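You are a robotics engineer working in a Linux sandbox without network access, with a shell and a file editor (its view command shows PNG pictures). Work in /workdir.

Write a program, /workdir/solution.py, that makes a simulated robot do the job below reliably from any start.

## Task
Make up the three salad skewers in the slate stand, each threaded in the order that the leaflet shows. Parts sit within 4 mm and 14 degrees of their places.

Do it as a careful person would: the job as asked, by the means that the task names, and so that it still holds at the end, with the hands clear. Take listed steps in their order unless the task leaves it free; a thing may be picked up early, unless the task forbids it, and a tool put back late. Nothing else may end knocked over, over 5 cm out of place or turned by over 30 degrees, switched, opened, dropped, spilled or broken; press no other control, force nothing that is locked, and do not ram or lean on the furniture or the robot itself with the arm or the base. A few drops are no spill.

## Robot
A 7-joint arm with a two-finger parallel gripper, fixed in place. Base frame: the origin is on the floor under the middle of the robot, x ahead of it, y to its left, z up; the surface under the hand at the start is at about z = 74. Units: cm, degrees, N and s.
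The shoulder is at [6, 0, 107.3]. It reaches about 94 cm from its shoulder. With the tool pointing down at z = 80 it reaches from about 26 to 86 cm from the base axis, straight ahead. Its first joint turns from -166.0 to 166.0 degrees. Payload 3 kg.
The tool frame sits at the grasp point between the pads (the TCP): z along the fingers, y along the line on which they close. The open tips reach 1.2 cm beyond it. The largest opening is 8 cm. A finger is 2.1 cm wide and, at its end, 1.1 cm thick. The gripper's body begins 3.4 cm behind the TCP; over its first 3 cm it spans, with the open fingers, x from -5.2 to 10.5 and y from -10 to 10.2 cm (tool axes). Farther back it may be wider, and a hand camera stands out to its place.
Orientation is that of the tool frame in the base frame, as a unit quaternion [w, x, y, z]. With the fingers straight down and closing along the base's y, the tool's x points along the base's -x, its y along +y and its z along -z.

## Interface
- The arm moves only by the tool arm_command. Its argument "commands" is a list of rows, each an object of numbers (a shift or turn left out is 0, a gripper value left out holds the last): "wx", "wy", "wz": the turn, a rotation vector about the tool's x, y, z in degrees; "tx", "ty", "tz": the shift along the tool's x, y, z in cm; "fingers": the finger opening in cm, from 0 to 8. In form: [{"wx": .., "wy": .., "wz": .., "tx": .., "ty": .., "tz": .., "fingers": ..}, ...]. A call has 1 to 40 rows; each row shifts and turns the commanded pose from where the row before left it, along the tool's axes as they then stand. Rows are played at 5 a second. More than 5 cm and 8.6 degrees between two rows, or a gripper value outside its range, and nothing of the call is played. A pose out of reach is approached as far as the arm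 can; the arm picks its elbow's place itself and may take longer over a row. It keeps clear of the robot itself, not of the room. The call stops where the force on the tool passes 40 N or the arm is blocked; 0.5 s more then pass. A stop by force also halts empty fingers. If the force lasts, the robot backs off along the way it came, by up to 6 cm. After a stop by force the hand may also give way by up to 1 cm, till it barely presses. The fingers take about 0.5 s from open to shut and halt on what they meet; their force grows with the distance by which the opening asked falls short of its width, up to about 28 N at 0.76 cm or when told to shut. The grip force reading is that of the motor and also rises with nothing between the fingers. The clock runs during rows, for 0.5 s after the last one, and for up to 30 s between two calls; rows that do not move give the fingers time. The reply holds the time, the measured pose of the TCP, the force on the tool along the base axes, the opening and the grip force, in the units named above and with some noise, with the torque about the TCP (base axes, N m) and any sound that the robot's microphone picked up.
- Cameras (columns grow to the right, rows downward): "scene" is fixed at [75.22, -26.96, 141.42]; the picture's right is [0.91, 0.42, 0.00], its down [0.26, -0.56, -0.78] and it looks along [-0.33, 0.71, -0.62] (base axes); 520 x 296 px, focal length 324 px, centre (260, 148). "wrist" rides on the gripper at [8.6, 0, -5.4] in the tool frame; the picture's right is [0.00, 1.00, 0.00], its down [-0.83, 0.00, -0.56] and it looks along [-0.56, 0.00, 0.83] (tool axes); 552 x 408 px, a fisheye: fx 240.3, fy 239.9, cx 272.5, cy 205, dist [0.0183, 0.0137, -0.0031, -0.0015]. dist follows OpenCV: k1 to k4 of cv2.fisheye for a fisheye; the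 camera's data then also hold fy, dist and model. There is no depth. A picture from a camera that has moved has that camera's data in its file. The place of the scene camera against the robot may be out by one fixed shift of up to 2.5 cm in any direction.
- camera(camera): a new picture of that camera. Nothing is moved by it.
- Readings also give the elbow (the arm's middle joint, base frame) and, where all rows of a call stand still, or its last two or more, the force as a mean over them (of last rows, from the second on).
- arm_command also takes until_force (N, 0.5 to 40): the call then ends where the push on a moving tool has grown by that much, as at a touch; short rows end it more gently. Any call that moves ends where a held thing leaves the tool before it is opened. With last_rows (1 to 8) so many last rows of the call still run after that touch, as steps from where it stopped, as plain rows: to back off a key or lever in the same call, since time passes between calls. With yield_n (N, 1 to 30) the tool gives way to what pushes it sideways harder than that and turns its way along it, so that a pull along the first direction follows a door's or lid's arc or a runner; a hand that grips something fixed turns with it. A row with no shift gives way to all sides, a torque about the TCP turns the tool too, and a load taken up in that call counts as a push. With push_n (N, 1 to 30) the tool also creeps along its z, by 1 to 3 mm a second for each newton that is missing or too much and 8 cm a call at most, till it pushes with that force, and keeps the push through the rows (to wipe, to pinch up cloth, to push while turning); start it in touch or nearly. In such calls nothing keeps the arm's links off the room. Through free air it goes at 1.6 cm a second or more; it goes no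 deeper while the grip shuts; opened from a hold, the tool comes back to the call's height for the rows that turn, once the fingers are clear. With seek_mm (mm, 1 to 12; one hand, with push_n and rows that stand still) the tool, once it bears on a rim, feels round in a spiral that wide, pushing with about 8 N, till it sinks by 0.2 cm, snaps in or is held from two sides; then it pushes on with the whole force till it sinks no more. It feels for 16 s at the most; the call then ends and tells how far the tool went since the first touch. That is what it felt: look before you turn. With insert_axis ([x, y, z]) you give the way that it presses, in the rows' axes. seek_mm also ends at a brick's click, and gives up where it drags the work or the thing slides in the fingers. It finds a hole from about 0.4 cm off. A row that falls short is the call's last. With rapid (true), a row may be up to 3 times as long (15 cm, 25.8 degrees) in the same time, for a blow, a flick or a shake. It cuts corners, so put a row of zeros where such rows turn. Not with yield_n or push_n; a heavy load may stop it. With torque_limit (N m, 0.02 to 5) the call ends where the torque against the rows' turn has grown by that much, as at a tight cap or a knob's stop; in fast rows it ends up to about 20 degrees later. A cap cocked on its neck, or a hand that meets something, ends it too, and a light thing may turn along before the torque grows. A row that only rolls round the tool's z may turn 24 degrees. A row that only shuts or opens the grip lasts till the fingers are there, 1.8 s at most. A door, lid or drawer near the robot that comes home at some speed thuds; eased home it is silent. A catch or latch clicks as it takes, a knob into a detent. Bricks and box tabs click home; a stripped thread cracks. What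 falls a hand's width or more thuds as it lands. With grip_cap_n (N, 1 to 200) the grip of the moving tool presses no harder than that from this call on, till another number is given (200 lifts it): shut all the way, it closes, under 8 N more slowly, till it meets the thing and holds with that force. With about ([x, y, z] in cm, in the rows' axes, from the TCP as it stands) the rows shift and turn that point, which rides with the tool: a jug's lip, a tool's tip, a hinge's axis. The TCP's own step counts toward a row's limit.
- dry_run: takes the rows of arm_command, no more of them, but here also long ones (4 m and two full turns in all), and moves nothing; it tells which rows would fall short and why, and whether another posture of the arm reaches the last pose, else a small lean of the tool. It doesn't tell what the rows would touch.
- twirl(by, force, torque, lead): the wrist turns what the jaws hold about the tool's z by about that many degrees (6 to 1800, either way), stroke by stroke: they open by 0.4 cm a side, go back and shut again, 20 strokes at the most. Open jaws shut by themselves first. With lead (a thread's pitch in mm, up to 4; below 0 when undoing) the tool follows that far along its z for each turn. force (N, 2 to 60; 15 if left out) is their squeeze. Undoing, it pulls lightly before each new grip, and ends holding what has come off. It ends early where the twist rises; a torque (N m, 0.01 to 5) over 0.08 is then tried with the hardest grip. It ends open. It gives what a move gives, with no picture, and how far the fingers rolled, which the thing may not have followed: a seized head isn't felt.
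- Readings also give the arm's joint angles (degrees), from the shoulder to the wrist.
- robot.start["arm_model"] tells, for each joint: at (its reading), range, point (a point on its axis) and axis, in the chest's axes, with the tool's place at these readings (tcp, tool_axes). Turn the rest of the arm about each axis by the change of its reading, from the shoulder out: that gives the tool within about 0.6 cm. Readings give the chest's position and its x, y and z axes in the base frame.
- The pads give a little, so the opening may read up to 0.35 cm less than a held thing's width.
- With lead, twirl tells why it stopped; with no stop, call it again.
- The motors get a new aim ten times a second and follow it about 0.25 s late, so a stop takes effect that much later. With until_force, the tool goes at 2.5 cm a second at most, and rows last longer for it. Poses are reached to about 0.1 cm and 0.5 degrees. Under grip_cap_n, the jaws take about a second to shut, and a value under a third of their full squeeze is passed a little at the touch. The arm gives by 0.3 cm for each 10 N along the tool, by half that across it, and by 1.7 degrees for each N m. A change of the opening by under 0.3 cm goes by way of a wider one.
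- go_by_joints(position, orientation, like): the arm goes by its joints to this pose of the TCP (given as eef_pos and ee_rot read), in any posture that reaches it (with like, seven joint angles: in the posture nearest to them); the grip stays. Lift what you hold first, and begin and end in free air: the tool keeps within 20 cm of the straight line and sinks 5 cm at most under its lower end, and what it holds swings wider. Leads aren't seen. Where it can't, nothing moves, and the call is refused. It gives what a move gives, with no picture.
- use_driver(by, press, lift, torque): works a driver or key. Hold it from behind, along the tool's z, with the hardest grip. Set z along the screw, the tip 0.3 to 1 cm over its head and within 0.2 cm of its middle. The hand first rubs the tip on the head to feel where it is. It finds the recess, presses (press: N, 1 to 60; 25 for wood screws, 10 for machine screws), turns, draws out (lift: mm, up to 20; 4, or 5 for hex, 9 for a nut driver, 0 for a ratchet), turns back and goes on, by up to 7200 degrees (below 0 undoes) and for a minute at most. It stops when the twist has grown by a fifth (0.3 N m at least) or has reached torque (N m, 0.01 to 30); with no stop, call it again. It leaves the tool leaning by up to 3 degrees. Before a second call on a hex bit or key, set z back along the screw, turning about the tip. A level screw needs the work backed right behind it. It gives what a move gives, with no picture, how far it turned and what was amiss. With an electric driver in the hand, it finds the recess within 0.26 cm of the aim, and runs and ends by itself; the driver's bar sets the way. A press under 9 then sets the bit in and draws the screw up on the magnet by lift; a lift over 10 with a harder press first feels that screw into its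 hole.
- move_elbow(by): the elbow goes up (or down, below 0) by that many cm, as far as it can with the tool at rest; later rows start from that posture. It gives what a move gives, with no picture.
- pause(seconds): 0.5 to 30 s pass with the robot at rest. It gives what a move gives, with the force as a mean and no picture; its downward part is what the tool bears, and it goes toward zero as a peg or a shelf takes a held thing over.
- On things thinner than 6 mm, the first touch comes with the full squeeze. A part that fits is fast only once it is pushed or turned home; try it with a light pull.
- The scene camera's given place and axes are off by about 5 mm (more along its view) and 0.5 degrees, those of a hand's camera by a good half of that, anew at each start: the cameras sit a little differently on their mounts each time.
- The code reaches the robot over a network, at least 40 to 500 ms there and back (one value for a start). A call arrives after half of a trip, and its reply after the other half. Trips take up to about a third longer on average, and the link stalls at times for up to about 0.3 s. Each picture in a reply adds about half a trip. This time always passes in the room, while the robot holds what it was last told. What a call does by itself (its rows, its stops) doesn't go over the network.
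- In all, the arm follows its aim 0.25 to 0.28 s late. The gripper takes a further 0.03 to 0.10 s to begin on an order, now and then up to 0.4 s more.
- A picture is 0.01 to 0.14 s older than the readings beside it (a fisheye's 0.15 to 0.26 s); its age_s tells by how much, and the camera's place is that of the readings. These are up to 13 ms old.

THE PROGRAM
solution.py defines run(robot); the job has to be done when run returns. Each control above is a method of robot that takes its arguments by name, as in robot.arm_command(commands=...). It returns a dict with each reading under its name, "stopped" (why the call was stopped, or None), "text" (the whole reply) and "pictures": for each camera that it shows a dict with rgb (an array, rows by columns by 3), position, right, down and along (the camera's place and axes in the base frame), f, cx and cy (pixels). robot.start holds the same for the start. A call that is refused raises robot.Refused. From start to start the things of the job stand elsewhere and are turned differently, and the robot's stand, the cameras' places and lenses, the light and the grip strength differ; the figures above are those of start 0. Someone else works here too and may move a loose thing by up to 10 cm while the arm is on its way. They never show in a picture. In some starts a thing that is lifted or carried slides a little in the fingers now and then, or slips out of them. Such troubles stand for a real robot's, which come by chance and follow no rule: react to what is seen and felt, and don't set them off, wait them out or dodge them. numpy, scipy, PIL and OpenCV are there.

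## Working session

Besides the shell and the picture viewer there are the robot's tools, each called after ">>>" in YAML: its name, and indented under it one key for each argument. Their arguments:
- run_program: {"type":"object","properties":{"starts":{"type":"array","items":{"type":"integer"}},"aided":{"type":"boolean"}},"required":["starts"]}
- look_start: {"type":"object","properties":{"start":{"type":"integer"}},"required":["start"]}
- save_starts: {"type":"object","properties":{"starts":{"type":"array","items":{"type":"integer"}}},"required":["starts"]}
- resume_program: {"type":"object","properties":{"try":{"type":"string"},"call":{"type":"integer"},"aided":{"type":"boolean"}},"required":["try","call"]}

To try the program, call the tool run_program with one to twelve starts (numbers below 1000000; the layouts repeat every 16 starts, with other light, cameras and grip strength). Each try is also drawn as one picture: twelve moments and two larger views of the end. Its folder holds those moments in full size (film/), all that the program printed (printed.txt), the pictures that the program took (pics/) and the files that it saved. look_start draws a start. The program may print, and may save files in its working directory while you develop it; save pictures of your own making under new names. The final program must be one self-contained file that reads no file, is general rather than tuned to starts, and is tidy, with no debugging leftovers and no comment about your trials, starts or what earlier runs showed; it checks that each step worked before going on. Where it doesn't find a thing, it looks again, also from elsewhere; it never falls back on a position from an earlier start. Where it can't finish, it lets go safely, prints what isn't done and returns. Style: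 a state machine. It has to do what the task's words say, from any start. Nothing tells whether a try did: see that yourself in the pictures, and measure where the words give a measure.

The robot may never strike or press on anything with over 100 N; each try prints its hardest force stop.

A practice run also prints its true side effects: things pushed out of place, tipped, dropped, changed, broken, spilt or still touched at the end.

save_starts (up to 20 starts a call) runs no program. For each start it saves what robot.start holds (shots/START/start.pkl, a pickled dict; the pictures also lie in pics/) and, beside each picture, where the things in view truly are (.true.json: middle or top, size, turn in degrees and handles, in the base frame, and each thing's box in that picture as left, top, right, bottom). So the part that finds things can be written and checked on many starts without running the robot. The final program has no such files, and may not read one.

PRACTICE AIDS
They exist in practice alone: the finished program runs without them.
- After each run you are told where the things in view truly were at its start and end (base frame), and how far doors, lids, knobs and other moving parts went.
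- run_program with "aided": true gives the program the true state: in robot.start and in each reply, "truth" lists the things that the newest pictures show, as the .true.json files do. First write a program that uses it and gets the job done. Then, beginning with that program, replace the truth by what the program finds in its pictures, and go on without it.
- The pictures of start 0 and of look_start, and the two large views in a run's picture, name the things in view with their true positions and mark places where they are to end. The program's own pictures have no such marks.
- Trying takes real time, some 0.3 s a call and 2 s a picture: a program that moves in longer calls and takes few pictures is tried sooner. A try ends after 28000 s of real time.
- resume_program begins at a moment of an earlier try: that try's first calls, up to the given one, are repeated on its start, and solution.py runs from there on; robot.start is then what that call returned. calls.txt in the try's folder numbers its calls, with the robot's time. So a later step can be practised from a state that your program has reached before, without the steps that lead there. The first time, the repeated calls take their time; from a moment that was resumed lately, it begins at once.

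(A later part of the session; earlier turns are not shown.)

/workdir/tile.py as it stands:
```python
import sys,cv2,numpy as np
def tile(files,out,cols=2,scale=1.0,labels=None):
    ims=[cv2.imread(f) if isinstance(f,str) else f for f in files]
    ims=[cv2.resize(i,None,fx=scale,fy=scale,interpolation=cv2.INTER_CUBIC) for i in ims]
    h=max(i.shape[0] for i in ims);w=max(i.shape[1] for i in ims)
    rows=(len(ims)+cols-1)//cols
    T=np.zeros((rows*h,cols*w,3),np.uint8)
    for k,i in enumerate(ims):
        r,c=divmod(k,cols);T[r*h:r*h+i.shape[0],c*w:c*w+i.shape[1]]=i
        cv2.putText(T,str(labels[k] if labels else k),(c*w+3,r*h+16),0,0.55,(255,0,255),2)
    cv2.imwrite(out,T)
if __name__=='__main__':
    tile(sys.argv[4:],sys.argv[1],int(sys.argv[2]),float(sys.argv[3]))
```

>>> run_program:
  starts: [4,5,6,7,8,9,10,11,12,13,14,15]
  aided: true

```text
start 4: the program ran to its end; ended at 52 s after 30 calls; force stops 0; side effects: none; picture: runs/010_start4/film.png
truly, at the start (base frame, cm): steel skewer middle [-2.0, 71.3, 82.5], turned 77.0 degrees; steel skewer middle [-1.0, 75.7, 82.5], turned 77.0 degrees; steel skewer middle [0.1, 80.1, 82.5], turned 77.0 degrees; cucumber chunk middle [26.5, 54.9, 74.7], turned 20.0 degrees; cheese cube middle [24.3, 61.2, 75.0], turned -30.0 degrees; cherry tomato middle [23.9, 28.4, 75.2], turned 140.0 degrees; carrot chunk middle [45.5, 20.9, 75.8], turned 37.0 degrees; black olive middle [28.7, 60.1, 75.0], turned -140.0 degrees; carrot chunk middle [67.8, 46.2, 74.6], turned -83.0 degrees; cherry tomato middle [65.5, 28.7, 75.1], turned -127.0 degrees; cucumber chunk middle [36.1, 61.4, 74.7], turned -57.0 degrees; black olive middle [34.2, 50.4, 76.2], turned 152.0 degrees; cheese cube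 middle [48.7, 52.5, 75.0], turned 86.0 degrees; cheese cube middle [32.5, 20.9, 75.0], turned 2.0 degrees; black olive middle [36.3, 30.8, 76.2], turned -105.0 degrees; carrot chunk middle [33.8, 34.1, 75.8], turned 144.0 degrees
truly, at the end (base frame, cm): steel skewer middle [-2.0, 71.3, 82.5], turned 77.0 degrees; steel skewer middle [-1.0, 75.7, 82.5], turned 77.0 degrees; steel skewer middle [0.1, 80.1, 82.5], turned 77.0 degrees; cucumber chunk middle [26.5, 54.9, 74.7], turned 20.0 degrees; cheese cube middle [24.3, 61.2, 75.0], turned -30.0 degrees; cherry tomato middle [23.9, 28.4, 75.2], turned 140.0 degrees; carrot chunk middle [45.5, 20.9, 75.8], turned 37.0 degrees; black olive middle [28.7, 60.1, 75.0], turned -140.0 degrees; carrot chunk middle [67.8, 46.2, 74.6], turned -83.0 degrees; cherry tomato middle [65.5, 28.7, 75.1], turned -127.0 degrees; cucumber chunk middle [36.1, 61.4, 74.7], turned -57.0 degrees; black olive middle [34.2, 50.4, 76.2], turned 152.0 degrees; cheese cube middle [48.7, 52.5, 75.0], turned 86.0 degrees; cheese cube middle [32.5, 20.9, 75.0], turned 2.0 degrees; black olive middle [36.3, 30.8, 76.2], turned -105.0 degrees; carrot chunk middle [33.8, 34.1, 75.8], turned 144.0 degrees
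(array([ 0.09, -0.1 ,  0.3 , -0.35,  0.26,  0.07]), array([14.26, 56.56, 77.32]), np.float64(-44.78280224016635))

start 5: the program ran to its end; ended at 42 s after 30 calls; force stops 0; side effects: none; picture: runs/010_start5/film.png
truly, at the start (base frame, cm): steel skewer middle [1.5, 71.5, 82.5], turned 31.0 degrees; steel skewer middle [5.3, 73.8, 82.5], turned 31.0 degrees; steel skewer middle [9.2, 76.0, 82.5], turned 31.0 degrees; cucumber chunk middle [70.6, 34.5, 74.7], turned 124.0 degrees; cheese cube middle [52.2, 20.2, 76.2], turned 103.0 degrees; cherry tomato middle [68.1, 40.4, 75.1], turned -107.0 degrees; carrot chunk middle [57.3, 27.7, 75.8], turned -88.0 degrees; black olive middle [35.5, 37.9, 76.2], turned -29.0 degrees; carrot chunk middle [45.1, 30.3, 75.8], turned 141.0 degrees; cherry tomato middle [46.1, 54.9, 76.3], turned 13.0 degrees; cucumber chunk middle [64.6, 49.5, 74.7], turned 40.0 degrees; black olive middle [42.8, 16.8, 74.9], turned 132.0 degrees; cheese cube middle [39.0, 20.6, 75.0], turned 53.0 degrees; cheese cube middle [54.4, 47.3, 76.2], turned -129.0 degrees; black olive middle [34.2, 48.1, 75.0], turned 179.0 degrees; carrot chunk middle [63.1, 57.0, 74.6], turned 165.0 degrees
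truly, at the end (base frame, cm): steel skewer middle [1.5, 71.5, 82.5], turned 31.0 degrees; steel skewer middle [5.3, 73.8, 82.5], turned 31.0 degrees; steel skewer middle [9.2, 76.0, 82.5], turned 31.0 degrees; cucumber chunk middle [70.6, 34.5, 74.7], turned 124.0 degrees; cheese cube middle [52.2, 20.2, 76.2], turned 103.0 degrees; cherry tomato middle [68.1, 40.4, 75.1], turned -107.0 degrees; carrot chunk middle [57.3, 27.7, 75.8], turned -88.0 degrees; black olive middle [35.5, 37.9, 76.2], turned -29.0 degrees; carrot chunk middle [45.1, 30.3, 75.8], turned 141.0 degrees; cherry tomato middle [46.1, 54.9, 76.3], turned 13.0 degrees; cucumber chunk middle [64.6, 49.5, 74.7], turned 40.0 degrees; black olive middle [42.8, 16.8, 74.9], turned 132.0 degrees; cheese cube middle [39.0, 20.6, 75.0], turned 53.0 degrees; cheese cube middle [54.4, 47.3, 76.2], turned -129.0 degrees; black olive middle [34.2, 48.1, 75.0], turned 179.0 degrees; carrot chunk middle [63.1, 57.0, 74.6], turned 165.0 degrees
(array([ 0.22,  0.09, -0.14, -0.02,  0.19,  0.02]), array([21.15, 56.52, 77.38]), np.float64(-45.09683546885651))

start 6: the program ran to its end; ended at 38 s after 30 calls; force stops 0; side effects: none; picture: runs/010_start6/film.png
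truly, at the start (base frame, cm): steel skewer middle [2.8, 71.7, 82.5], turned 73.0 degrees; steel skewer middle [4.2, 76.0, 82.5], turned 73.0 degrees; steel skewer middle [5.5, 80.2, 82.5], turned 73.0 degrees; cucumber chunk middle [39.1, 46.1, 75.9], turned 20.0 degrees; cheese cube middle [11.1, 41.1, 75.0], turned -65.0 degrees; cherry tomato middle [28.2, 24.3, 75.1], turned 116.0 degrees; carrot chunk middle [37.7, 30.3, 75.8], turned 167.0 degrees; black olive middle [40.7, 25.1, 76.2], turned 70.0 degrees; carrot chunk middle [16.2, 44.2, 74.6], turned -158.0 degrees; cherry tomato middle [27.9, 68.9, 75.1], turned 25.0 degrees; cucumber chunk middle [57.9, 41.9, 74.7], turned 135.0 degrees; black olive middle [34.6, 57.8, 75.0], turned 109.0 degrees; cheese cube middle [34.7, 36.7, 76.2], turned 116.0 degrees; cheese cube middle [36.7, 53.0, 76.2], turned -67.0 degrees; black olive middle [39.9, 35.5, 76.2], turned -26.0 degrees; carrot chunk middle [28.0, 41.6, 75.8], turned -52.0 degrees
truly, at the end (base frame, cm): steel skewer middle [2.8, 71.7, 82.5], turned 73.0 degrees; steel skewer middle [4.2, 76.0, 82.5], turned 73.0 degrees; steel skewer middle [5.5, 80.2, 82.5], turned 73.0 degrees; cucumber chunk middle [39.1, 46.1, 75.9], turned 20.0 degrees; cheese cube middle [11.1, 41.1, 75.0], turned -65.0 degrees; cherry tomato middle [28.2, 24.3, 75.1], turned 116.0 degrees; carrot chunk middle [37.7, 30.3, 75.8], turned 167.0 degrees; black olive middle [40.7, 25.1, 76.2], turned 70.0 degrees; carrot chunk middle [16.2, 44.2, 74.6], turned -158.0 degrees; cherry tomato middle [27.9, 68.9, 75.1], turned 25.0 degrees; cucumber chunk middle [57.9, 41.9, 74.7], turned 135.0 degrees; black olive middle [34.6, 57.8, 75.0], turned 109.0 degrees; cheese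 cube middle [34.7, 36.7, 76.2], turned 116.0 degrees; cheese cube middle [36.7, 53.0, 76.2], turned -67.0 degrees; black olive middle [39.9, 35.5, 76.2], turned -26.0 degrees; carrot chunk middle [28.0, 41.6, 75.8], turned -52.0 degrees
(array([ 0.05,  0.01, -0.42, -0.24,  0.53, -0.15]), array([14.09, 56.57, 77.44]), np.float64(-45.11321617717445))

start 7: the program ran to its end; ended at 50 s after 30 calls; force stops 0; side effects: none; picture: runs/010_start7/film.png
truly, at the start (base frame, cm): steel skewer middle [44.9, 59.2, 82.5], turned 16.0 degrees; steel skewer middle [49.2, 60.5, 82.5], turned 16.0 degrees; steel skewer middle [53.5, 61.7, 82.5], turned 16.0 degrees; cucumber chunk middle [61.7, 8.9, 75.9], turned 167.0 degrees; cheese cube middle [54.8, 32.3, 75.0], turned 61.0 degrees; cherry tomato middle [34.8, 26.7, 75.1], turned -65.0 degrees; carrot chunk middle [43.2, -17.2, 75.8], turned 130.0 degrees; black olive middle [57.8, -11.4, 76.2], turned 32.0 degrees; carrot chunk middle [36.2, -16.5, 75.8], turned 51.0 degrees; cherry tomato middle [38.8, -6.9, 76.3], turned 18.0 degrees; cucumber chunk middle [67.2, -12.8, 74.7], turned 78.0 degrees; black olive middle [46.1, -10.9, 76.2], turned -100.0 degrees; cheese cube middle [34.2, 22.1, 75.0], turned -164.0 degrees; cheese cube middle [50.0, -7.1, 76.2], turned 115.0 degrees; black olive middle [53.5, -14.2, 76.2], turned -73.0 degrees; carrot chunk middle [57.9, 16.6, 74.6], turned -113.0 degrees
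truly, at the end (base frame, cm): steel skewer middle [44.9, 59.2, 82.5], turned 16.0 degrees; steel skewer middle [49.2, 60.5, 82.5], turned 16.0 degrees; steel skewer middle [53.5, 61.7, 82.5], turned 16.0 degrees; cucumber chunk middle [61.7, 8.9, 75.9], turned 167.0 degrees; cheese cube middle [54.8, 32.3, 75.0], turned 61.0 degrees; cherry tomato middle [34.8, 26.7, 75.1], turned -65.0 degrees; carrot chunk middle [43.2, -17.2, 75.8], turned 130.0 degrees; black olive middle [57.8, -11.4, 76.2], turned 32.0 degrees; carrot chunk middle [36.2, -16.5, 75.8], turned 51.0 degrees; cherry tomato middle [38.8, -6.9, 76.3], turned 18.0 degrees; cucumber chunk middle [67.2, -12.8, 74.7], turned 78.0 degrees; black olive middle [46.1, -10.9, 76.2], turned -100.0 degrees; cheese cube middle [34.2, 22.1, 75.0], turned -164.0 degrees; cheese cube middle [50.0, -7.1, 76.2], turned 115.0 degrees; black olive middle [53.5, -14.2, 76.2], turned -73.0 degrees; carrot chunk middle [57.9, 16.6, 74.6], turned -113.0 degrees
(array([-0.17, -0.22, -0.16, -0.24,  0.15,  0.25]), array([45.08, 35.  , 77.39]), np.float64(-89.91703185565054))

start 8: the program ran to its end; ended at 46 s after 30 calls; force stops 0; side effects: none; picture: runs/010_start8/film.png
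truly, at the start (base frame, cm): steel skewer middle [10.2, 59.0, 82.5], turned 38.0 degrees; steel skewer middle [13.7, 61.8, 82.5], turned 38.0 degrees; steel skewer middle [17.2, 64.5, 82.5], turned 38.0 degrees; cucumber chunk middle [44.2, 53.0, 74.7], turned 99.0 degrees; cheese cube middle [53.2, 11.6, 76.2], turned 128.0 degrees; cherry tomato middle [38.0, 38.7, 75.3], turned -18.0 degrees; carrot chunk middle [52.4, 31.7, 75.8], turned 149.0 degrees; black olive middle [36.8, 50.6, 75.0], turned 107.0 degrees; carrot chunk middle [57.0, 20.1, 75.8], turned 154.0 degrees; cherry tomato middle [54.7, 47.2, 76.3], turned -40.0 degrees; cucumber chunk middle [78.6, 33.8, 74.7], turned -67.0 degrees; black olive middle [65.4, 12.2, 74.9], turned 43.0 degrees; cheese cube middle [35.2, 25.0, 75.0], turned 140.0 degrees; cheese cube middle [46.1, 14.3, 75.0], turned 99.0 degrees; black olive middle [67.1, 27.6, 76.2], turned 93.0 degrees; carrot chunk middle [55.4, 39.4, 75.8], turned 128.0 degrees
truly, at the end (base frame, cm): steel skewer middle [10.2, 59.0, 82.5], turned 38.0 degrees; steel skewer middle [13.7, 61.8, 82.5], turned 38.0 degrees; steel skewer middle [17.2, 64.5, 82.5], turned 38.0 degrees; cucumber chunk middle [44.2, 53.0, 74.7], turned 99.0 degrees; cheese cube middle [53.2, 11.6, 76.2], turned 128.0 degrees; cherry tomato middle [38.0, 38.7, 75.3], turned -18.0 degrees; carrot chunk middle [52.4, 31.7, 75.8], turned 149.0 degrees; black olive middle [36.8, 50.6, 75.0], turned 107.0 degrees; carrot chunk middle [57.0, 20.1, 75.8], turned 154.0 degrees; cherry tomato middle [54.7, 47.2, 76.3], turned -40.0 degrees; cucumber chunk middle [78.6, 33.8, 74.7], turned -67.0 degrees; black olive middle [65.4, 12.2, 74.9], turned 43.0 degrees; cheese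 cube middle [35.2, 25.0, 75.0], turned 140.0 degrees; cheese cube middle [46.1, 14.3, 75.0], turned 99.0 degrees; black olive middle [67.1, 27.6, 76.2], turned 93.0 degrees; carrot chunk middle [55.4, 39.4, 75.8], turned 128.0 degrees
(array([-0.35,  0.2 ,  0.01, -0.43,  0.29,  0.04]), array([28.33, 49.48, 77.4 ]), np.float64(-45.05310439843561))

start 9: the program ran to its end; ended at 42 s after 30 calls; force stops 0; side effects: none; picture: runs/010_start9/film.png
truly, at the start (base frame, cm): steel skewer middle [20.1, 72.0, 82.5], turned 40.0 degrees; steel skewer middle [23.5, 74.9, 82.5], turned 40.0 degrees; steel skewer middle [26.9, 77.8, 82.5], turned 40.0 degrees; cucumber chunk middle [51.0, 20.2, 75.9], turned 32.0 degrees; cheese cube middle [45.2, 50.8, 75.0], turned -145.0 degrees; cherry tomato middle [42.3, 60.1, 75.1], turned -59.0 degrees; carrot chunk middle [63.4, 27.9, 75.8], turned 105.0 degrees; black olive middle [54.9, 15.8, 76.2], turned 127.0 degrees; carrot chunk middle [69.8, 51.0, 74.6], turned 118.0 degrees; cherry tomato middle [57.8, 32.2, 76.3], turned 54.0 degrees; cucumber chunk middle [61.2, 17.7, 75.9], turned 87.0 degrees; black olive middle [54.9, 48.9, 76.2], turned 6.0 degrees; cheese cube middle [44.8, 22.3, 75.0], turned -112.0 degrees; cheese cube middle [80.7, 30.2, 75.0], turned 112.0 degrees; black olive middle [60.7, 46.0, 76.2], turned 171.0 degrees; carrot chunk middle [30.4, 42.1, 74.6], turned -9.0 degrees
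truly, at the end (base frame, cm): steel skewer middle [20.1, 72.0, 82.5], turned 40.0 degrees; steel skewer middle [23.5, 74.9, 82.5], turned 40.0 degrees; steel skewer middle [26.9, 77.8, 82.5], turned 40.0 degrees; cucumber chunk middle [51.0, 20.2, 75.9], turned 32.0 degrees; cheese cube middle [45.2, 50.8, 75.0], turned -145.0 degrees; cherry tomato middle [42.3, 60.1, 75.1], turned -59.0 degrees; carrot chunk middle [63.4, 27.9, 75.8], turned 105.0 degrees; black olive middle [54.9, 15.8, 76.2], turned 127.0 degrees; carrot chunk middle [69.8, 51.0, 74.6], turned 118.0 degrees; cherry tomato middle [57.8, 32.2, 76.3], turned 54.0 degrees; cucumber chunk middle [61.2, 17.7, 75.9], turned 87.0 degrees; black olive middle [54.9, 48.9, 76.2], turned 6.0 degrees; cheese cube middle [44.8, 22.3, 75.0], turned -112.0 degrees; cheese cube middle [80.7, 30.2, 75.0], turned 112.0 degrees; black olive middle [60.7, 46.0, 76.2], turned 171.0 degrees; carrot chunk middle [30.4, 42.1, 74.6], turned -9.0 degrees
(array([-0.16, -0.1 , -0.  , -0.2 ,  0.23,  0.05]), array([31.73, 52.93, 77.42]), np.float64(-44.939774413566965))

start 10: the program ran to its end; ended at 40 s after 30 calls; force stops 0; side effects: none; picture: runs/010_start10/film.png
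truly, at the start (base frame, cm): steel skewer middle [12.6, 69.0, 82.5], turned 73.0 degrees; steel skewer middle [14.0, 73.3, 82.5], turned 73.0 degrees; steel skewer middle [15.3, 77.6, 82.5], turned 73.0 degrees; cucumber chunk middle [31.6, 65.4, 74.7], turned -131.0 degrees; cheese cube middle [33.9, 39.5, 75.0], turned -29.0 degrees; cherry tomato middle [44.9, 54.8, 75.1], turned 118.0 degrees; carrot chunk middle [54.9, 25.3, 75.8], turned -112.0 degrees; black olive middle [52.3, 54.2, 74.9], turned 33.0 degrees; carrot chunk middle [22.2, 51.1, 74.6], turned 101.0 degrees; cherry tomato middle [55.9, 48.9, 76.3], turned 121.0 degrees; cucumber chunk middle [36.3, 60.8, 74.7], turned 116.0 degrees; black olive middle [60.1, 19.3, 76.2], turned 37.0 degrees; cheese cube middle [71.4, 38.0, 76.2], turned 119.0 degrees; cheese cube middle [72.9, 33.6, 76.2], turned 162.0 degrees; black olive middle [50.4, 23.0, 76.2], turned -60.0 degrees; carrot chunk middle [38.0, 35.6, 75.8], turned -111.0 degrees
truly, at the end (base frame, cm): steel skewer middle [12.6, 69.0, 82.5], turned 73.0 degrees; steel skewer middle [14.0, 73.3, 82.5], turned 73.0 degrees; steel skewer middle [15.3, 77.6, 82.5], turned 73.0 degrees; cucumber chunk middle [31.6, 65.4, 74.7], turned -131.0 degrees; cheese cube middle [33.9, 39.5, 75.0], turned -29.0 degrees; cherry tomato middle [44.9, 54.8, 75.1], turned 118.0 degrees; carrot chunk middle [54.9, 25.3, 75.8], turned -112.0 degrees; black olive middle [52.3, 54.2, 74.9], turned 33.0 degrees; carrot chunk middle [22.2, 51.1, 74.6], turned 101.0 degrees; cherry tomato middle [55.9, 48.9, 76.3], turned 121.0 degrees; cucumber chunk middle [36.3, 60.8, 74.7], turned 116.0 degrees; black olive middle [60.1, 19.3, 76.2], turned 37.0 degrees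; cheese cube middle [71.4, 38.0, 76.2], turned 119.0 degrees; cheese cube middle [72.9, 33.6, 76.2], turned 162.0 degrees; black olive middle [50.4, 23.0, 76.2], turned -60.0 degrees; carrot chunk middle [38.0, 35.6, 75.8], turned -111.0 degrees
(array([-0.04,  0.01,  0.46, -0.25,  0.34,  0.07]), array([28.33, 56.51, 77.3 ]), np.float64(-45.02692003386994))

start 11: the program ran to its end; ended at 49 s after 30 calls; force stops 0; side effects: none; picture: runs/010_start11/film.png
truly, at the start (base frame, cm): steel skewer middle [11.9, 69.3, 82.5], turned 79.0 degrees; steel skewer middle [12.7, 73.7, 82.5], turned 79.0 degrees; steel skewer middle [13.6, 78.1, 82.5], turned 79.0 degrees; cucumber chunk middle [43.9, 58.3, 74.7], turned -47.0 degrees; cheese cube middle [53.7, 52.3, 76.2], turned -137.0 degrees; cherry tomato middle [68.1, 20.3, 75.2], turned -85.0 degrees; carrot chunk middle [67.7, 30.1, 75.8], turned 178.0 degrees; black olive middle [55.0, 32.1, 76.2], turned 140.0 degrees; carrot chunk middle [59.5, 16.0, 74.6], turned 33.0 degrees; cherry tomato middle [50.4, 59.6, 75.1], turned 156.0 degrees; cucumber chunk middle [62.8, 43.0, 75.9], turned -136.0 degrees; black olive middle [78.3, 44.0, 75.0], turned -132.0 degrees; cheese cube middle [51.1, 48.4, 76.2], turned 50.0 degrees; cheese cube middle [60.3, 27.1, 76.2], turned -2.0 degrees; black olive middle [75.0, 33.7, 75.0], turned -115.0 degrees; carrot chunk middle [60.2, 54.4, 75.8], turned -40.0 degrees
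truly, at the end (base frame, cm): steel skewer middle [11.9, 69.3, 82.5], turned 79.0 degrees; steel skewer middle [12.7, 73.7, 82.5], turned 79.0 degrees; steel skewer middle [13.6, 78.1, 82.5], turned 79.0 degrees; cucumber chunk middle [43.9, 58.3, 74.7], turned -47.0 degrees; cheese cube middle [53.7, 52.3, 76.2], turned -137.0 degrees; cherry tomato middle [68.1, 20.3, 75.2], turned -85.0 degrees; carrot chunk middle [67.7, 30.1, 75.8], turned 178.0 degrees; black olive middle [55.0, 32.1, 76.2], turned 140.0 degrees; carrot chunk middle [59.5, 16.0, 74.6], turned 33.0 degrees; cherry tomato middle [50.4, 59.6, 75.1], turned 156.0 degrees; cucumber chunk middle [62.8, 43.0, 75.9], turned -136.0 degrees; black olive middle [78.3, 44.0, 75.0], turned -132.0 degrees; cheese cube middle [51.1, 48.4, 76.2], turned 50.0 degrees; cheese cube middle [60.3, 27.1, 76.2], turned -2.0 degrees; black olive middle [75.0, 33.7, 75.0], turned -115.0 degrees; carrot chunk middle [60.2, 54.4, 75.8], turned -40.0 degrees
(array([ 0.15,  0.2 ,  0.12, -0.19,  0.52,  0.03]), array([31.8 , 59.99, 77.39]), np.float64(-44.993076991816565))

start 12: the program ran to its end; ended at 39 s after 30 calls; force stops 0; side effects: none; picture: runs/010_start12/film.png
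truly, at the start (base frame, cm): steel skewer middle [18.6, 69.8, 82.5], turned 53.0 degrees; steel skewer middle [21.3, 73.4, 82.5], turned 53.0 degrees; steel skewer middle [24.0, 77.0, 82.5], turned 53.0 degrees; cucumber chunk middle [50.2, 44.1, 75.9], turned 37.0 degrees; cheese cube middle [68.1, 40.7, 75.0], turned 72.0 degrees; cherry tomato middle [32.0, 27.2, 75.1], turned 124.0 degrees; carrot chunk middle [43.8, 60.0, 74.6], turned -34.0 degrees; black olive middle [45.2, 15.5, 75.0], turned -67.0 degrees; carrot chunk middle [63.9, 19.4, 75.8], turned 151.0 degrees; cherry tomato middle [56.4, 19.9, 76.3], turned 9.0 degrees; cucumber chunk middle [72.8, 26.6, 75.9], turned -75.0 degrees; black olive middle [45.6, 53.4, 75.0], turned 75.0 degrees; cheese cube middle [27.3, 41.2, 75.0], turned -105.0 degrees; cheese cube middle [64.7, 38.4, 76.2], turned 150.0 degrees; black olive middle [73.0, 34.6, 75.0], turned 158.0 degrees; carrot chunk middle [44.9, 38.7, 75.8], turned 51.0 degrees
truly, at the end (base frame, cm): steel skewer middle [18.6, 69.8, 82.5], turned 53.0 degrees; steel skewer middle [21.3, 73.4, 82.5], turned 53.0 degrees; steel skewer middle [24.0, 77.0, 82.5], turned 53.0 degrees; cucumber chunk middle [50.2, 44.1, 75.9], turned 37.0 degrees; cheese cube middle [68.1, 40.7, 75.0], turned 72.0 degrees; cherry tomato middle [32.0, 27.2, 75.1], turned 124.0 degrees; carrot chunk middle [43.8, 60.0, 74.6], turned -34.0 degrees; black olive middle [45.2, 15.5, 75.0], turned -67.0 degrees; carrot chunk middle [63.9, 19.4, 75.8], turned 151.0 degrees; cherry tomato middle [56.4, 19.9, 76.3], turned 9.0 degrees; cucumber chunk middle [72.8, 26.6, 75.9], turned -75.0 degrees; black olive middle [45.6, 53.4, 75.0], turned 75.0 degrees; cheese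 cube middle [27.3, 41.2, 75.0], turned -105.0 degrees; cheese cube middle [64.7, 38.4, 76.2], turned 150.0 degrees; black olive middle [73.0, 34.6, 75.0], turned 158.0 degrees; carrot chunk middle [44.9, 38.7, 75.8], turned 51.0 degrees
(array([-0.13,  0.23,  0.31, -0.05,  0.32,  0.01]), array([28.21, 49.59, 77.3 ]), np.float64(-44.594888912282386))

start 13: the program ran to its end; ended at 47 s after 30 calls; force stops 0; side effects: none; picture: runs/010_start13/film.png
truly, at the start (base frame, cm): steel skewer middle [16.5, 70.0, 82.5], turned 58.0 degrees; steel skewer middle [18.9, 73.8, 82.5], turned 58.0 degrees; steel skewer middle [21.3, 77.6, 82.5], turned 58.0 degrees; cucumber chunk middle [30.3, 36.2, 74.7], turned -151.0 degrees; cheese cube middle [43.2, 44.1, 76.2], turned -135.0 degrees; cherry tomato middle [53.9, 29.7, 76.3], turned 132.0 degrees; carrot chunk middle [26.0, 65.7, 74.6], turned 71.0 degrees; black olive middle [42.9, 55.8, 75.0], turned -59.0 degrees; carrot chunk middle [67.4, 47.9, 74.6], turned 104.0 degrees; cherry tomato middle [53.5, 21.8, 76.3], turned -160.0 degrees; cucumber chunk middle [73.2, 37.3, 74.7], turned -26.0 degrees; black olive middle [51.6, 9.2, 75.0], turned 11.0 degrees; cheese cube middle [63.5, 32.8, 76.2], turned 151.0 degrees; cheese cube middle [70.0, 43.3, 75.0], turned 111.0 degrees; black olive middle [48.0, 24.3, 76.2], turned 35.0 degrees; carrot chunk middle [41.7, 49.4, 74.6], turned 111.0 degrees
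truly, at the end (base frame, cm): steel skewer middle [16.5, 70.0, 82.5], turned 58.0 degrees; steel skewer middle [18.9, 73.8, 82.5], turned 58.0 degrees; steel skewer middle [21.3, 77.6, 82.5], turned 58.0 degrees; cucumber chunk middle [30.3, 36.2, 74.7], turned -151.0 degrees; cheese cube middle [43.2, 44.1, 76.2], turned -135.0 degrees; cherry tomato middle [53.9, 29.7, 76.3], turned 132.0 degrees; carrot chunk middle [26.0, 65.7, 74.6], turned 71.0 degrees; black olive middle [42.9, 55.8, 75.0], turned -59.0 degrees; carrot chunk middle [67.4, 47.9, 74.6], turned 104.0 degrees; cherry tomato middle [53.5, 21.8, 76.3], turned -160.0 degrees; cucumber chunk middle [73.2, 37.3, 74.7], turned -26.0 degrees; black olive middle [51.6, 9.2, 75.0], turned 11.0 degrees; cheese cube middle [63.5, 32.8, 76.2], turned 151.0 degrees; cheese cube middle [70.0, 43.3, 75.0], turned 111.0 degrees; black olive middle [48.0, 24.3, 76.2], turned 35.0 degrees; carrot chunk middle [41.7, 49.4, 74.6], turned 111.0 degrees
(array([-0.15,  0.23,  0.35, -0.12,  0.13, -0.  ]), array([24.72, 53.12, 77.38]), np.float64(-45.042784473761316))

start 14: the program ran to its end; ended at 40 s after 30 calls; force stops 0; side effects: none; picture: runs/010_start14/film.png
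truly, at the start (base frame, cm): steel skewer middle [48.3, 56.7, 82.5], turned 13.0 degrees; steel skewer middle [52.7, 57.7, 82.5], turned 13.0 degrees; steel skewer middle [57.1, 58.7, 82.5], turned 13.0 degrees; cucumber chunk middle [64.7, 12.9, 75.9], turned 95.0 degrees; cheese cube middle [62.0, -6.6, 76.2], turned 19.0 degrees; cherry tomato middle [41.8, 3.8, 75.1], turned -37.0 degrees; carrot chunk middle [70.8, 26.3, 74.6], turned 25.0 degrees; black olive middle [57.0, -12.8, 76.2], turned 2.0 degrees; carrot chunk middle [48.8, 9.8, 75.8], turned -2.0 degrees; cherry tomato middle [68.7, -18.0, 75.3], turned -130.0 degrees; cucumber chunk middle [79.3, -5.2, 74.7], turned 13.0 degrees; black olive middle [78.6, 5.3, 75.0], turned -25.0 degrees; cheese cube middle [69.9, 19.3, 75.0], turned 8.0 degrees; cheese cube middle [67.3, -3.0, 76.2], turned -89.0 degrees; black olive middle [44.3, 18.2, 75.0], turned -3.0 degrees; carrot chunk middle [49.2, 18.7, 75.2], turned 6.0 degrees
truly, at the end (base frame, cm): steel skewer middle [48.3, 56.7, 82.5], turned 13.0 degrees; steel skewer middle [52.7, 57.7, 82.5], turned 13.0 degrees; steel skewer middle [57.1, 58.7, 82.5], turned 13.0 degrees; cucumber chunk middle [64.7, 12.9, 75.9], turned 95.0 degrees; cheese cube middle [62.0, -6.6, 76.2], turned 19.0 degrees; cherry tomato middle [41.8, 3.8, 75.1], turned -37.0 degrees; carrot chunk middle [70.8, 26.3, 74.6], turned 25.0 degrees; black olive middle [57.0, -12.8, 76.2], turned 2.0 degrees; carrot chunk middle [48.8, 9.8, 75.8], turned -2.0 degrees; cherry tomato middle [68.7, -18.0, 75.3], turned -130.0 degrees; cucumber chunk middle [79.3, -5.2, 74.7], turned 13.0 degrees; black olive middle [78.6, 5.3, 75.0], turned -25.0 degrees; cheese cube middle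 [69.9, 19.3, 75.0], turned 8.0 degrees; cheese cube middle [67.3, -3.0, 76.2], turned -89.0 degrees; black olive middle [44.3, 18.2, 75.0], turned -3.0 degrees; carrot chunk middle [49.2, 18.7, 75.2], turned 6.0 degrees
(array([-0.28,  0.02,  0.18, -0.2 ,  0.03, -0.12]), array([54.89, 35.01, 77.4 ]), np.float64(-90.02597622835202))

start 15: the program ran to its end; ended at 40 s after 30 calls; force stops 0; side effects: none; picture: runs/010_start15/film.png
truly, at the start (base frame, cm): steel skewer middle [0.0, 69.8, 82.5], turned 15.0 degrees; steel skewer middle [4.3, 71.0, 82.5], turned 15.0 degrees; steel skewer middle [8.7, 72.1, 82.5], turned 15.0 degrees; cucumber chunk middle [32.0, 44.6, 74.7], turned -169.0 degrees; cheese cube middle [44.1, 31.7, 76.2], turned 157.0 degrees; cherry tomato middle [58.8, 40.9, 75.1], turned 44.0 degrees; carrot chunk middle [20.6, 71.0, 74.6], turned 7.0 degrees; black olive middle [4.0, 42.9, 75.0], turned 99.0 degrees; carrot chunk middle [18.1, 35.1, 74.6], turned -76.0 degrees; cherry tomato middle [55.2, 13.5, 75.2], turned -148.0 degrees; cucumber chunk middle [51.3, 27.3, 75.9], turned -137.0 degrees; black olive middle [10.0, 40.7, 75.0], turned 2.0 degrees; cheese cube middle [62.6, 32.0, 75.0], turned 23.0 degrees; cheese cube middle [19.7, 25.7, 75.0], turned 36.0 degrees; black olive middle [33.9, 34.5, 76.2], turned -39.0 degrees; carrot chunk middle [34.8, 9.5, 74.6], turned -139.0 degrees
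truly, at the end (base frame, cm): steel skewer middle [0.0, 69.8, 82.5], turned 15.0 degrees; steel skewer middle [4.3, 71.0, 82.5], turned 15.0 degrees; steel skewer middle [8.7, 72.1, 82.5], turned 15.0 degrees; cucumber chunk middle [32.0, 44.6, 74.7], turned -169.0 degrees; cheese cube middle [44.1, 31.7, 76.2], turned 157.0 degrees; cherry tomato middle [58.8, 40.9, 75.1], turned 44.0 degrees; carrot chunk middle [20.6, 71.0, 74.6], turned 7.0 degrees; black olive middle [4.0, 42.9, 75.0], turned 99.0 degrees; carrot chunk middle [18.1, 35.1, 74.6], turned -76.0 degrees; cherry tomato middle [55.2, 13.5, 75.2], turned -148.0 degrees; cucumber chunk middle [51.3, 27.3, 75.9], turned -137.0 degrees; black olive middle [10.0, 40.7, 75.0], turned 2.0 degrees; cheese cube middle [62.6, 32.0, 75.0], turned 23.0 degrees; cheese cube middle [19.7, 25.7, 75.0], turned 36.0 degrees; black olive middle [33.9, 34.5, 76.2], turned -39.0 degrees; carrot chunk middle [34.8, 9.5, 74.6], turned -139.0 degrees
(array([ 0.14, -0.11,  0.14, -0.21,  0.13, -0.15]), array([14.23, 49.6 , 77.34]), np.float64(-44.91803013421503))
```

```bash
cd /workdir; ls; cat src/a_base.py
```

```text
cal0.py
dev.py
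e1.py
e2.py
e3.py
e4.py
e5.py
e6.py
e7.py
geo.py
leaf_all.py
lib0.py
mk.sh
pics
rec.py
rect.py
runs
shots
solution.py
src
start0
t1.py
tile.py
v
"""Make up three salad skewers in the slate stand, in the order of the leaflet.

Units are cm, degrees and N, in the robot's base frame.
"""
import itertools
from dataclasses import dataclass, field

import cv2
import numpy as np
from scipy import ndimage
from scipy.optimize import least_squares
from scipy.spatial.transform import Rotation

# The leaflet: steps 3 to 7, each from the left skewer to the right one.
LAYERS = (
    ("cucumber", "carrot", "cheese"),
    ("cheese", "tomato", "olive"),
    ("tomato", "cucumber", "carrot"),
    ("carrot", "olive", "cucumber"),
    ("olive", "cheese", "tomato"),
)

COUNTER_Z = 74.0
STAND_SIZE = (24.8, 7.8, 3.2)
PLATE_SIZE = (2.8, 1.6)
PLATE_HEIGHT = 3.3
SOCKET_PITCH = 8.0

UP = np.array([0.0, 0.0, 1.0])


# ---------------------------------------------------------------- geometry

def unit(v):
    v = np.asarray(v, float)
    return v / (np.linalg.norm(v, axis=-1, keepdims=True) + 1e-12)


def norm(v):
    return np.linalg.norm(v, axis=-1)


def heading(degrees):
    a = np.radians(degrees)
    return np.stack([np.cos(a), np.sin(a), np.zeros_like(a)], -1)


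def bearing(v):
    return float(np.degrees(np.arctan2(v[1], v[0])))


def wrap(angle, period=360.0):
    return (angle + period / 2) % period - period / 2


def turn(rotation_vector_degrees):
    return Rotation.from_rotvec(np.radians(rotation_vector_degrees)).as_matrix()


def at_height(point, z):
    return np.array([point[0], point[1], z], float)


def tool_axes(yaw, pitch=0.0, roll=0.0):
    """Fingers down; the hand camera looks towards yaw, and pitch leans the fingers that way."""
    return Rotation.from_euler("ZYX", [yaw, 180.0 - pitch, roll], degrees=True).as_matrix()


def grid(us, vs):
    u, v = np.meshgrid(us, vs)
    return u[..., None], v[..., None]


def span(half, step):
    n = int(round(half / step))
    return np.arange(-n, n + 1) * step


@dataclass
class Block:
    """An upright box, given by the middle of its top face."""
    top: np.ndarray
    yaw: float
    size: tuple

    @property
    def along(self):
        return heading(self.yaw)

    @property
    def across(self):
        return heading(self.yaw + 90)

    def point(self, u, v=0.0):
        return self.top + u * self.along + v * self.across

    def outside(self, points):
        """How far points lie outside its outline, seen from above; below 0 inside."""
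        d = np.asarray(points) - self.top
        u = np.abs(d @ self.along) - self.size[0] / 2
        v = np.abs(d @ self.across) - self.size[1] / 2
        return np.hypot(np.maximum(u, 0), np.maximum(v, 0)) + np.minimum(np.maximum(u, v), 0)


# ---------------------------------------------------------------- pictures

class View:
    """A picture with its camera's place; mount is the correction of that place."""

    def __init__(self, data, mount=None):
        self.raw = np.asarray(data["rgb"])[..., :3]
        self.focal = np.array([data["f"], data.get("fy", data["f"])], float)
        self.centre = np.array([data["cx"], data["cy"]], float)
        self.dist = np.array(data["dist"], float) if data.get("model") == "fisheye" else None
        u, _, vt = np.linalg.svd(np.array([data["right"], data["down"], data["along"]], float).T)
        self.given = np.array(data["position"], float), u @ vt
        self.correct(np.zeros(6) if mount is None else mount)
        self.rgb = self.white_balanced()

    def correct(self, mount):
        origin, axes = self.given
        self.origin = origin + axes @ mount[:3]
        self.axes = axes @ turn(mount[3:])

    def white_balanced(self):
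        rgb = self.raw.astype(np.float32)
        pixels = rgb[::3, ::3].reshape(-1, 3)
        high, low = pixels.max(1), pixels.min(1)
        grey = pixels[(high > 70) & (high < 245) & (high - low < 0.33 * high)]
        if len(grey) < 200:
            return rgb
        cast = np.median(grey / grey.mean(1, keepdims=True), axis=0)
        return rgb / cast.astype(np.float32)

    def bend(self, angle):
        return 1 + np.polyval(np.r_[self.dist[::-1], 0], angle * angle)

    def project(self, points):
        q = (np.asarray(points, float) - self.origin) @ self.axes
        if self.dist is None:
            scale = 1 / np.maximum(q[..., 2], 1e-3)
        else:
            r = np.hypot(q[..., 0], q[..., 1]) + 1e-9
            angle = np.minimum(np.arctan2(r, q[..., 2]), 1.6)
            scale = angle * self.bend(angle) / r
        return q[..., :2] * scale[..., None] * self.focal + self.centre

    def ray(self, pixels):
        xy = (np.asarray(pixels, float) - self.centre) / self.focal
        r = norm(xy) + 1e-9
        if self.dist is None:
            angle = np.arctan(r)
        else:
            angle = r
            for _ in range(6):
                angle = r / self.bend(angle)
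        q = np.concatenate([xy * (np.sin(angle) / r)[..., None], np.cos(angle)[..., None]], -1)
        return q @ self.axes.T

    def on_level(self, pixels, z):
        rays = self.ray(pixels)
        return self.origin + rays * ((z - self.origin[2]) / np.minimum(rays[..., 2], -1e-3))[..., None]

    def shows_pixels(self, uv):
        """Inside the lens's circle and clear of the hand."""
        height, width = self.raw.shape[:2]
        u, v = uv[..., 0], uv[..., 1]
        inside = (u > 1) & (u < width - 2) & (v > 1) & (v < height - 2)
        if self.dist is not None:
            inside &= (norm(uv - self.centre) < 0.485 * width) & (v < self.centre[1] + 0.55 * self.focal[1])
        return inside

    def shows(self, points):
        return self.shows_pixels(self.project(points))

    def sample(self, points, image=None, smooth=False):
        uv = self.project(points).astype(np.float32)
        image = self.rgb if image is None else image
        flat = uv.reshape(-1, 2)
        padded = np.concatenate([flat, np.zeros((-len(flat) % 512, 2), np.float32)]).reshape(-1, 512, 2)
        values = cv2.remap(image, padded, None, cv2.INTER_CUBIC if smooth else cv2.INTER_LINEAR)
        return values.reshape((-1,) + image.shape[2:])[:len(flat)].reshape(uv.shape[:-1] + image.shape[2:])


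def hsv(rgb):
    """Hue in degrees from -60 to 300, saturation from 0 to 1, and value."""
    flat = np.maximum(np.asarray(rgb, np.float32), 0).reshape(-1, 1, 3)
    h, s, v = np.moveaxis(cv2.cvtColor(flat, cv2.COLOR_RGB2HSV).reshape(np.shape(rgb)), -1, 0)
    return np.where(h > 300, h - 360, h), s, v


def blobs(mask, least=1):
    """The pixels (column, row) of each connected patch of a mask."""
    labels, _ = ndimage.label(mask)
    found = []
    for k, box in enumerate(ndimage.find_objects(labels), 1):
        rows, cols = np.nonzero(labels[box] == k)
        if len(rows) >= least:
            found.append(np.stack([cols + box[1].start, rows + box[0].start], 1))
    return found
```

```bash
cd /workdir; cat src/b_stand.py; cat dev.py; cat rec.py; cat mk.sh
```

```text
# ---------------------------------------------------------------- the stand

def is_brass(rgb):
    h, s, v = hsv(rgb)
    return (h > 25) & (h < 62) & (s > 0.25) & (v > 70)


def is_slate(rgb):
    _, _, v = hsv(rgb)
    return (v < 135) & (rgb[..., 0] - rgb[..., 2] < 10)


def stand_at(middle, yaw):
    """The stand with its long axis pointing to the right, as seen from the robot."""
    if heading(yaw + 90) @ at_height(middle, 0) < 0:
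        yaw += 180
    return Block(np.array(middle, float), wrap(yaw), STAND_SIZE)


def stand_match(view, stand):
    """How much of the slate is where it should be, times how little there is around it."""
    u, v = grid(span(11, 1), np.array([-2.9, -2.2, 2.2, 2.9]))
    top = stand.point(u, v)
    u, v = grid(span(11, 1), np.array([-7.5, 7.5]))
    around = stand.point(u, v)
    seen, seen_around = view.shows(top), view.shows(around)
    if seen.mean() < 0.6 or not seen_around.any():
        return 0.0
    slate = view.sample(top)[seen]
    lighter = view.sample(around)[seen_around].mean(-1) > 1.25 * np.median(slate.mean(-1))
    return is_slate(slate).mean() * min(1.0, 1.5 * lighter.mean())


def find_stand(view, z):
    """The stand, from three brass plates in a row on slate; None if it doesn't show."""
    spots = []
    for pixels in blobs(is_brass(view.rgb) & view.shows_pixels(pixel_grid(view)), 3):
        points = view.on_level(pixels, z)
        if np.ptp(points, axis=0).max() < 6 and norm(points.mean(0)[:2]) < 110:
            spots.append(points.mean(0))
    best, best_score = None, 0.6
    for a, b in itertools.combinations(spots, 2):
        if abs(norm(a - b) - 2 * SOCKET_PITCH) > 1.5:
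            continue
        middle = (a + b) / 2
        miss = min(norm(spot - middle) for spot in spots)
        if miss < 1.2:
            stand = stand_at(middle, bearing(b - a))
            score = stand_match(view, stand) - 0.1 * miss
            if score > best_score:
                best, best_score = stand, score
    return best


def pixel_grid(view):
    rows, cols = np.indices(view.raw.shape[:2])
    return np.stack([cols, rows], -1)


def plate_pixel(view, stand, socket):
    """Where the middle of an empty socket's plate shows in a view, or None."""
    u, v = grid(span(2.9, 0.04), span(2.3, 0.04))
    points = stand.point((socket - 1) * SOCKET_PITCH + u, v)
    if not view.shows(points[::10, ::10]).all():
        return None
    rgb = view.sample(points, smooth=True)
    patches = blobs(is_brass(rgb), 500)
    if not patches:
        return None
    plate = np.zeros(rgb.shape[:2], bool)
    plate[tuple(max(patches, key=len).T[::-1])] = True
    distance = ndimage.distance_transform_edt(~ndimage.binary_fill_holes(plate))
    red = rgb[..., 0]
    level = (np.median(red[plate]) + np.median(red[(distance > 5) & (distance < 10)])) / 2
    plate = ndimage.binary_fill_holes((red > level) & (distance < 4))
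    area = plate.sum() * 0.04 ** 2
    if not 0.8 < area / np.prod(PLATE_SIZE) < 1.25:
        return None
    return view.project(points[plate].mean(0))


def calibrate(views, stand):
    """Fit the camera's mount and the stand's place to the plates as seen from several sides."""
    def unpack(x):
        for view in views:
            view.correct(x[:6])
        return stand_at(x[6:9], x[9])

    def errors(x):
        block = unpack(x)
        misses = [view.project(block.point((k - 1) * SOCKET_PITCH)) - uv for view, k, uv in seen]
        return np.r_[np.ravel(misses) / 0.2, x[:6] / 0.3]

    x = np.r_[np.zeros(6), stand.top, stand.yaw]
    for _ in range(3):
        block = unpack(x)
        seen = [(view, k, plate_pixel(view, block, k)) for view in views for k in range(3)]
        seen = [s for s in seen if s[2] is not None]
        if len(seen) < 2 * len(views):
            return None
        fit = least_squares(errors, x, loss="soft_l1")
        x = fit.x
    if np.median(np.abs(fit.fun[:-6])) > 2.0:
        return None
    return x[:6], unpack(x)
import sys,glob,json,pickle,os
_src=''.join(open(f).read() for f in sorted(glob.glob('/workdir/src/*.py')))
open('/tmp/sol_mod.py','w').write(_src); sys.path.insert(0,'/tmp')
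import sol_mod as S
from sol_mod import *
from tile import tile
np.set_printoptions(precision=2,suppress=True,linewidth=170)
def loadview(path,mount=None):
    p=json.load(open(path.replace('.png','.json')));p['rgb']=cv2.imread(path)[...,::-1].copy();return View(p,mount)
def bgr(I): return np.clip(I[...,::-1],0,255).astype(np.uint8).copy()


import pickle as _pickle
class Recorder:
    def __init__(s, robot):
        s._r=robot; s.start=robot.start; s.Refused=robot.Refused; s.log=[('start',{},s._strip(robot.start))]; s.truth=robot.start.get('truth'); s.last=robot.start
    def _strip(s,rep):
        return dict(rep)
    def __getattr__(s,name):
        f=getattr(s._r,name)
        def call(**k):
            rep=f(**k); s.log.append((name,k,s._strip(rep))); s.last=rep
            if rep.get('truth') is not None: s.truth=rep['truth']
            return rep
        return call
    def save(s):
        out=[]
        for n,k,rep in s.log:
            rep=dict(rep); rep['pictures']={c:{a:b for a,b in p.items() if a!='rgb'} for c,p in (rep.get('pictures') or {}).items()}
            out.append((n,k,rep))
        _pickle.dump(out,open('log.pkl','wb'))
cat geo.py lib0.py "$@" > solution.py
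```

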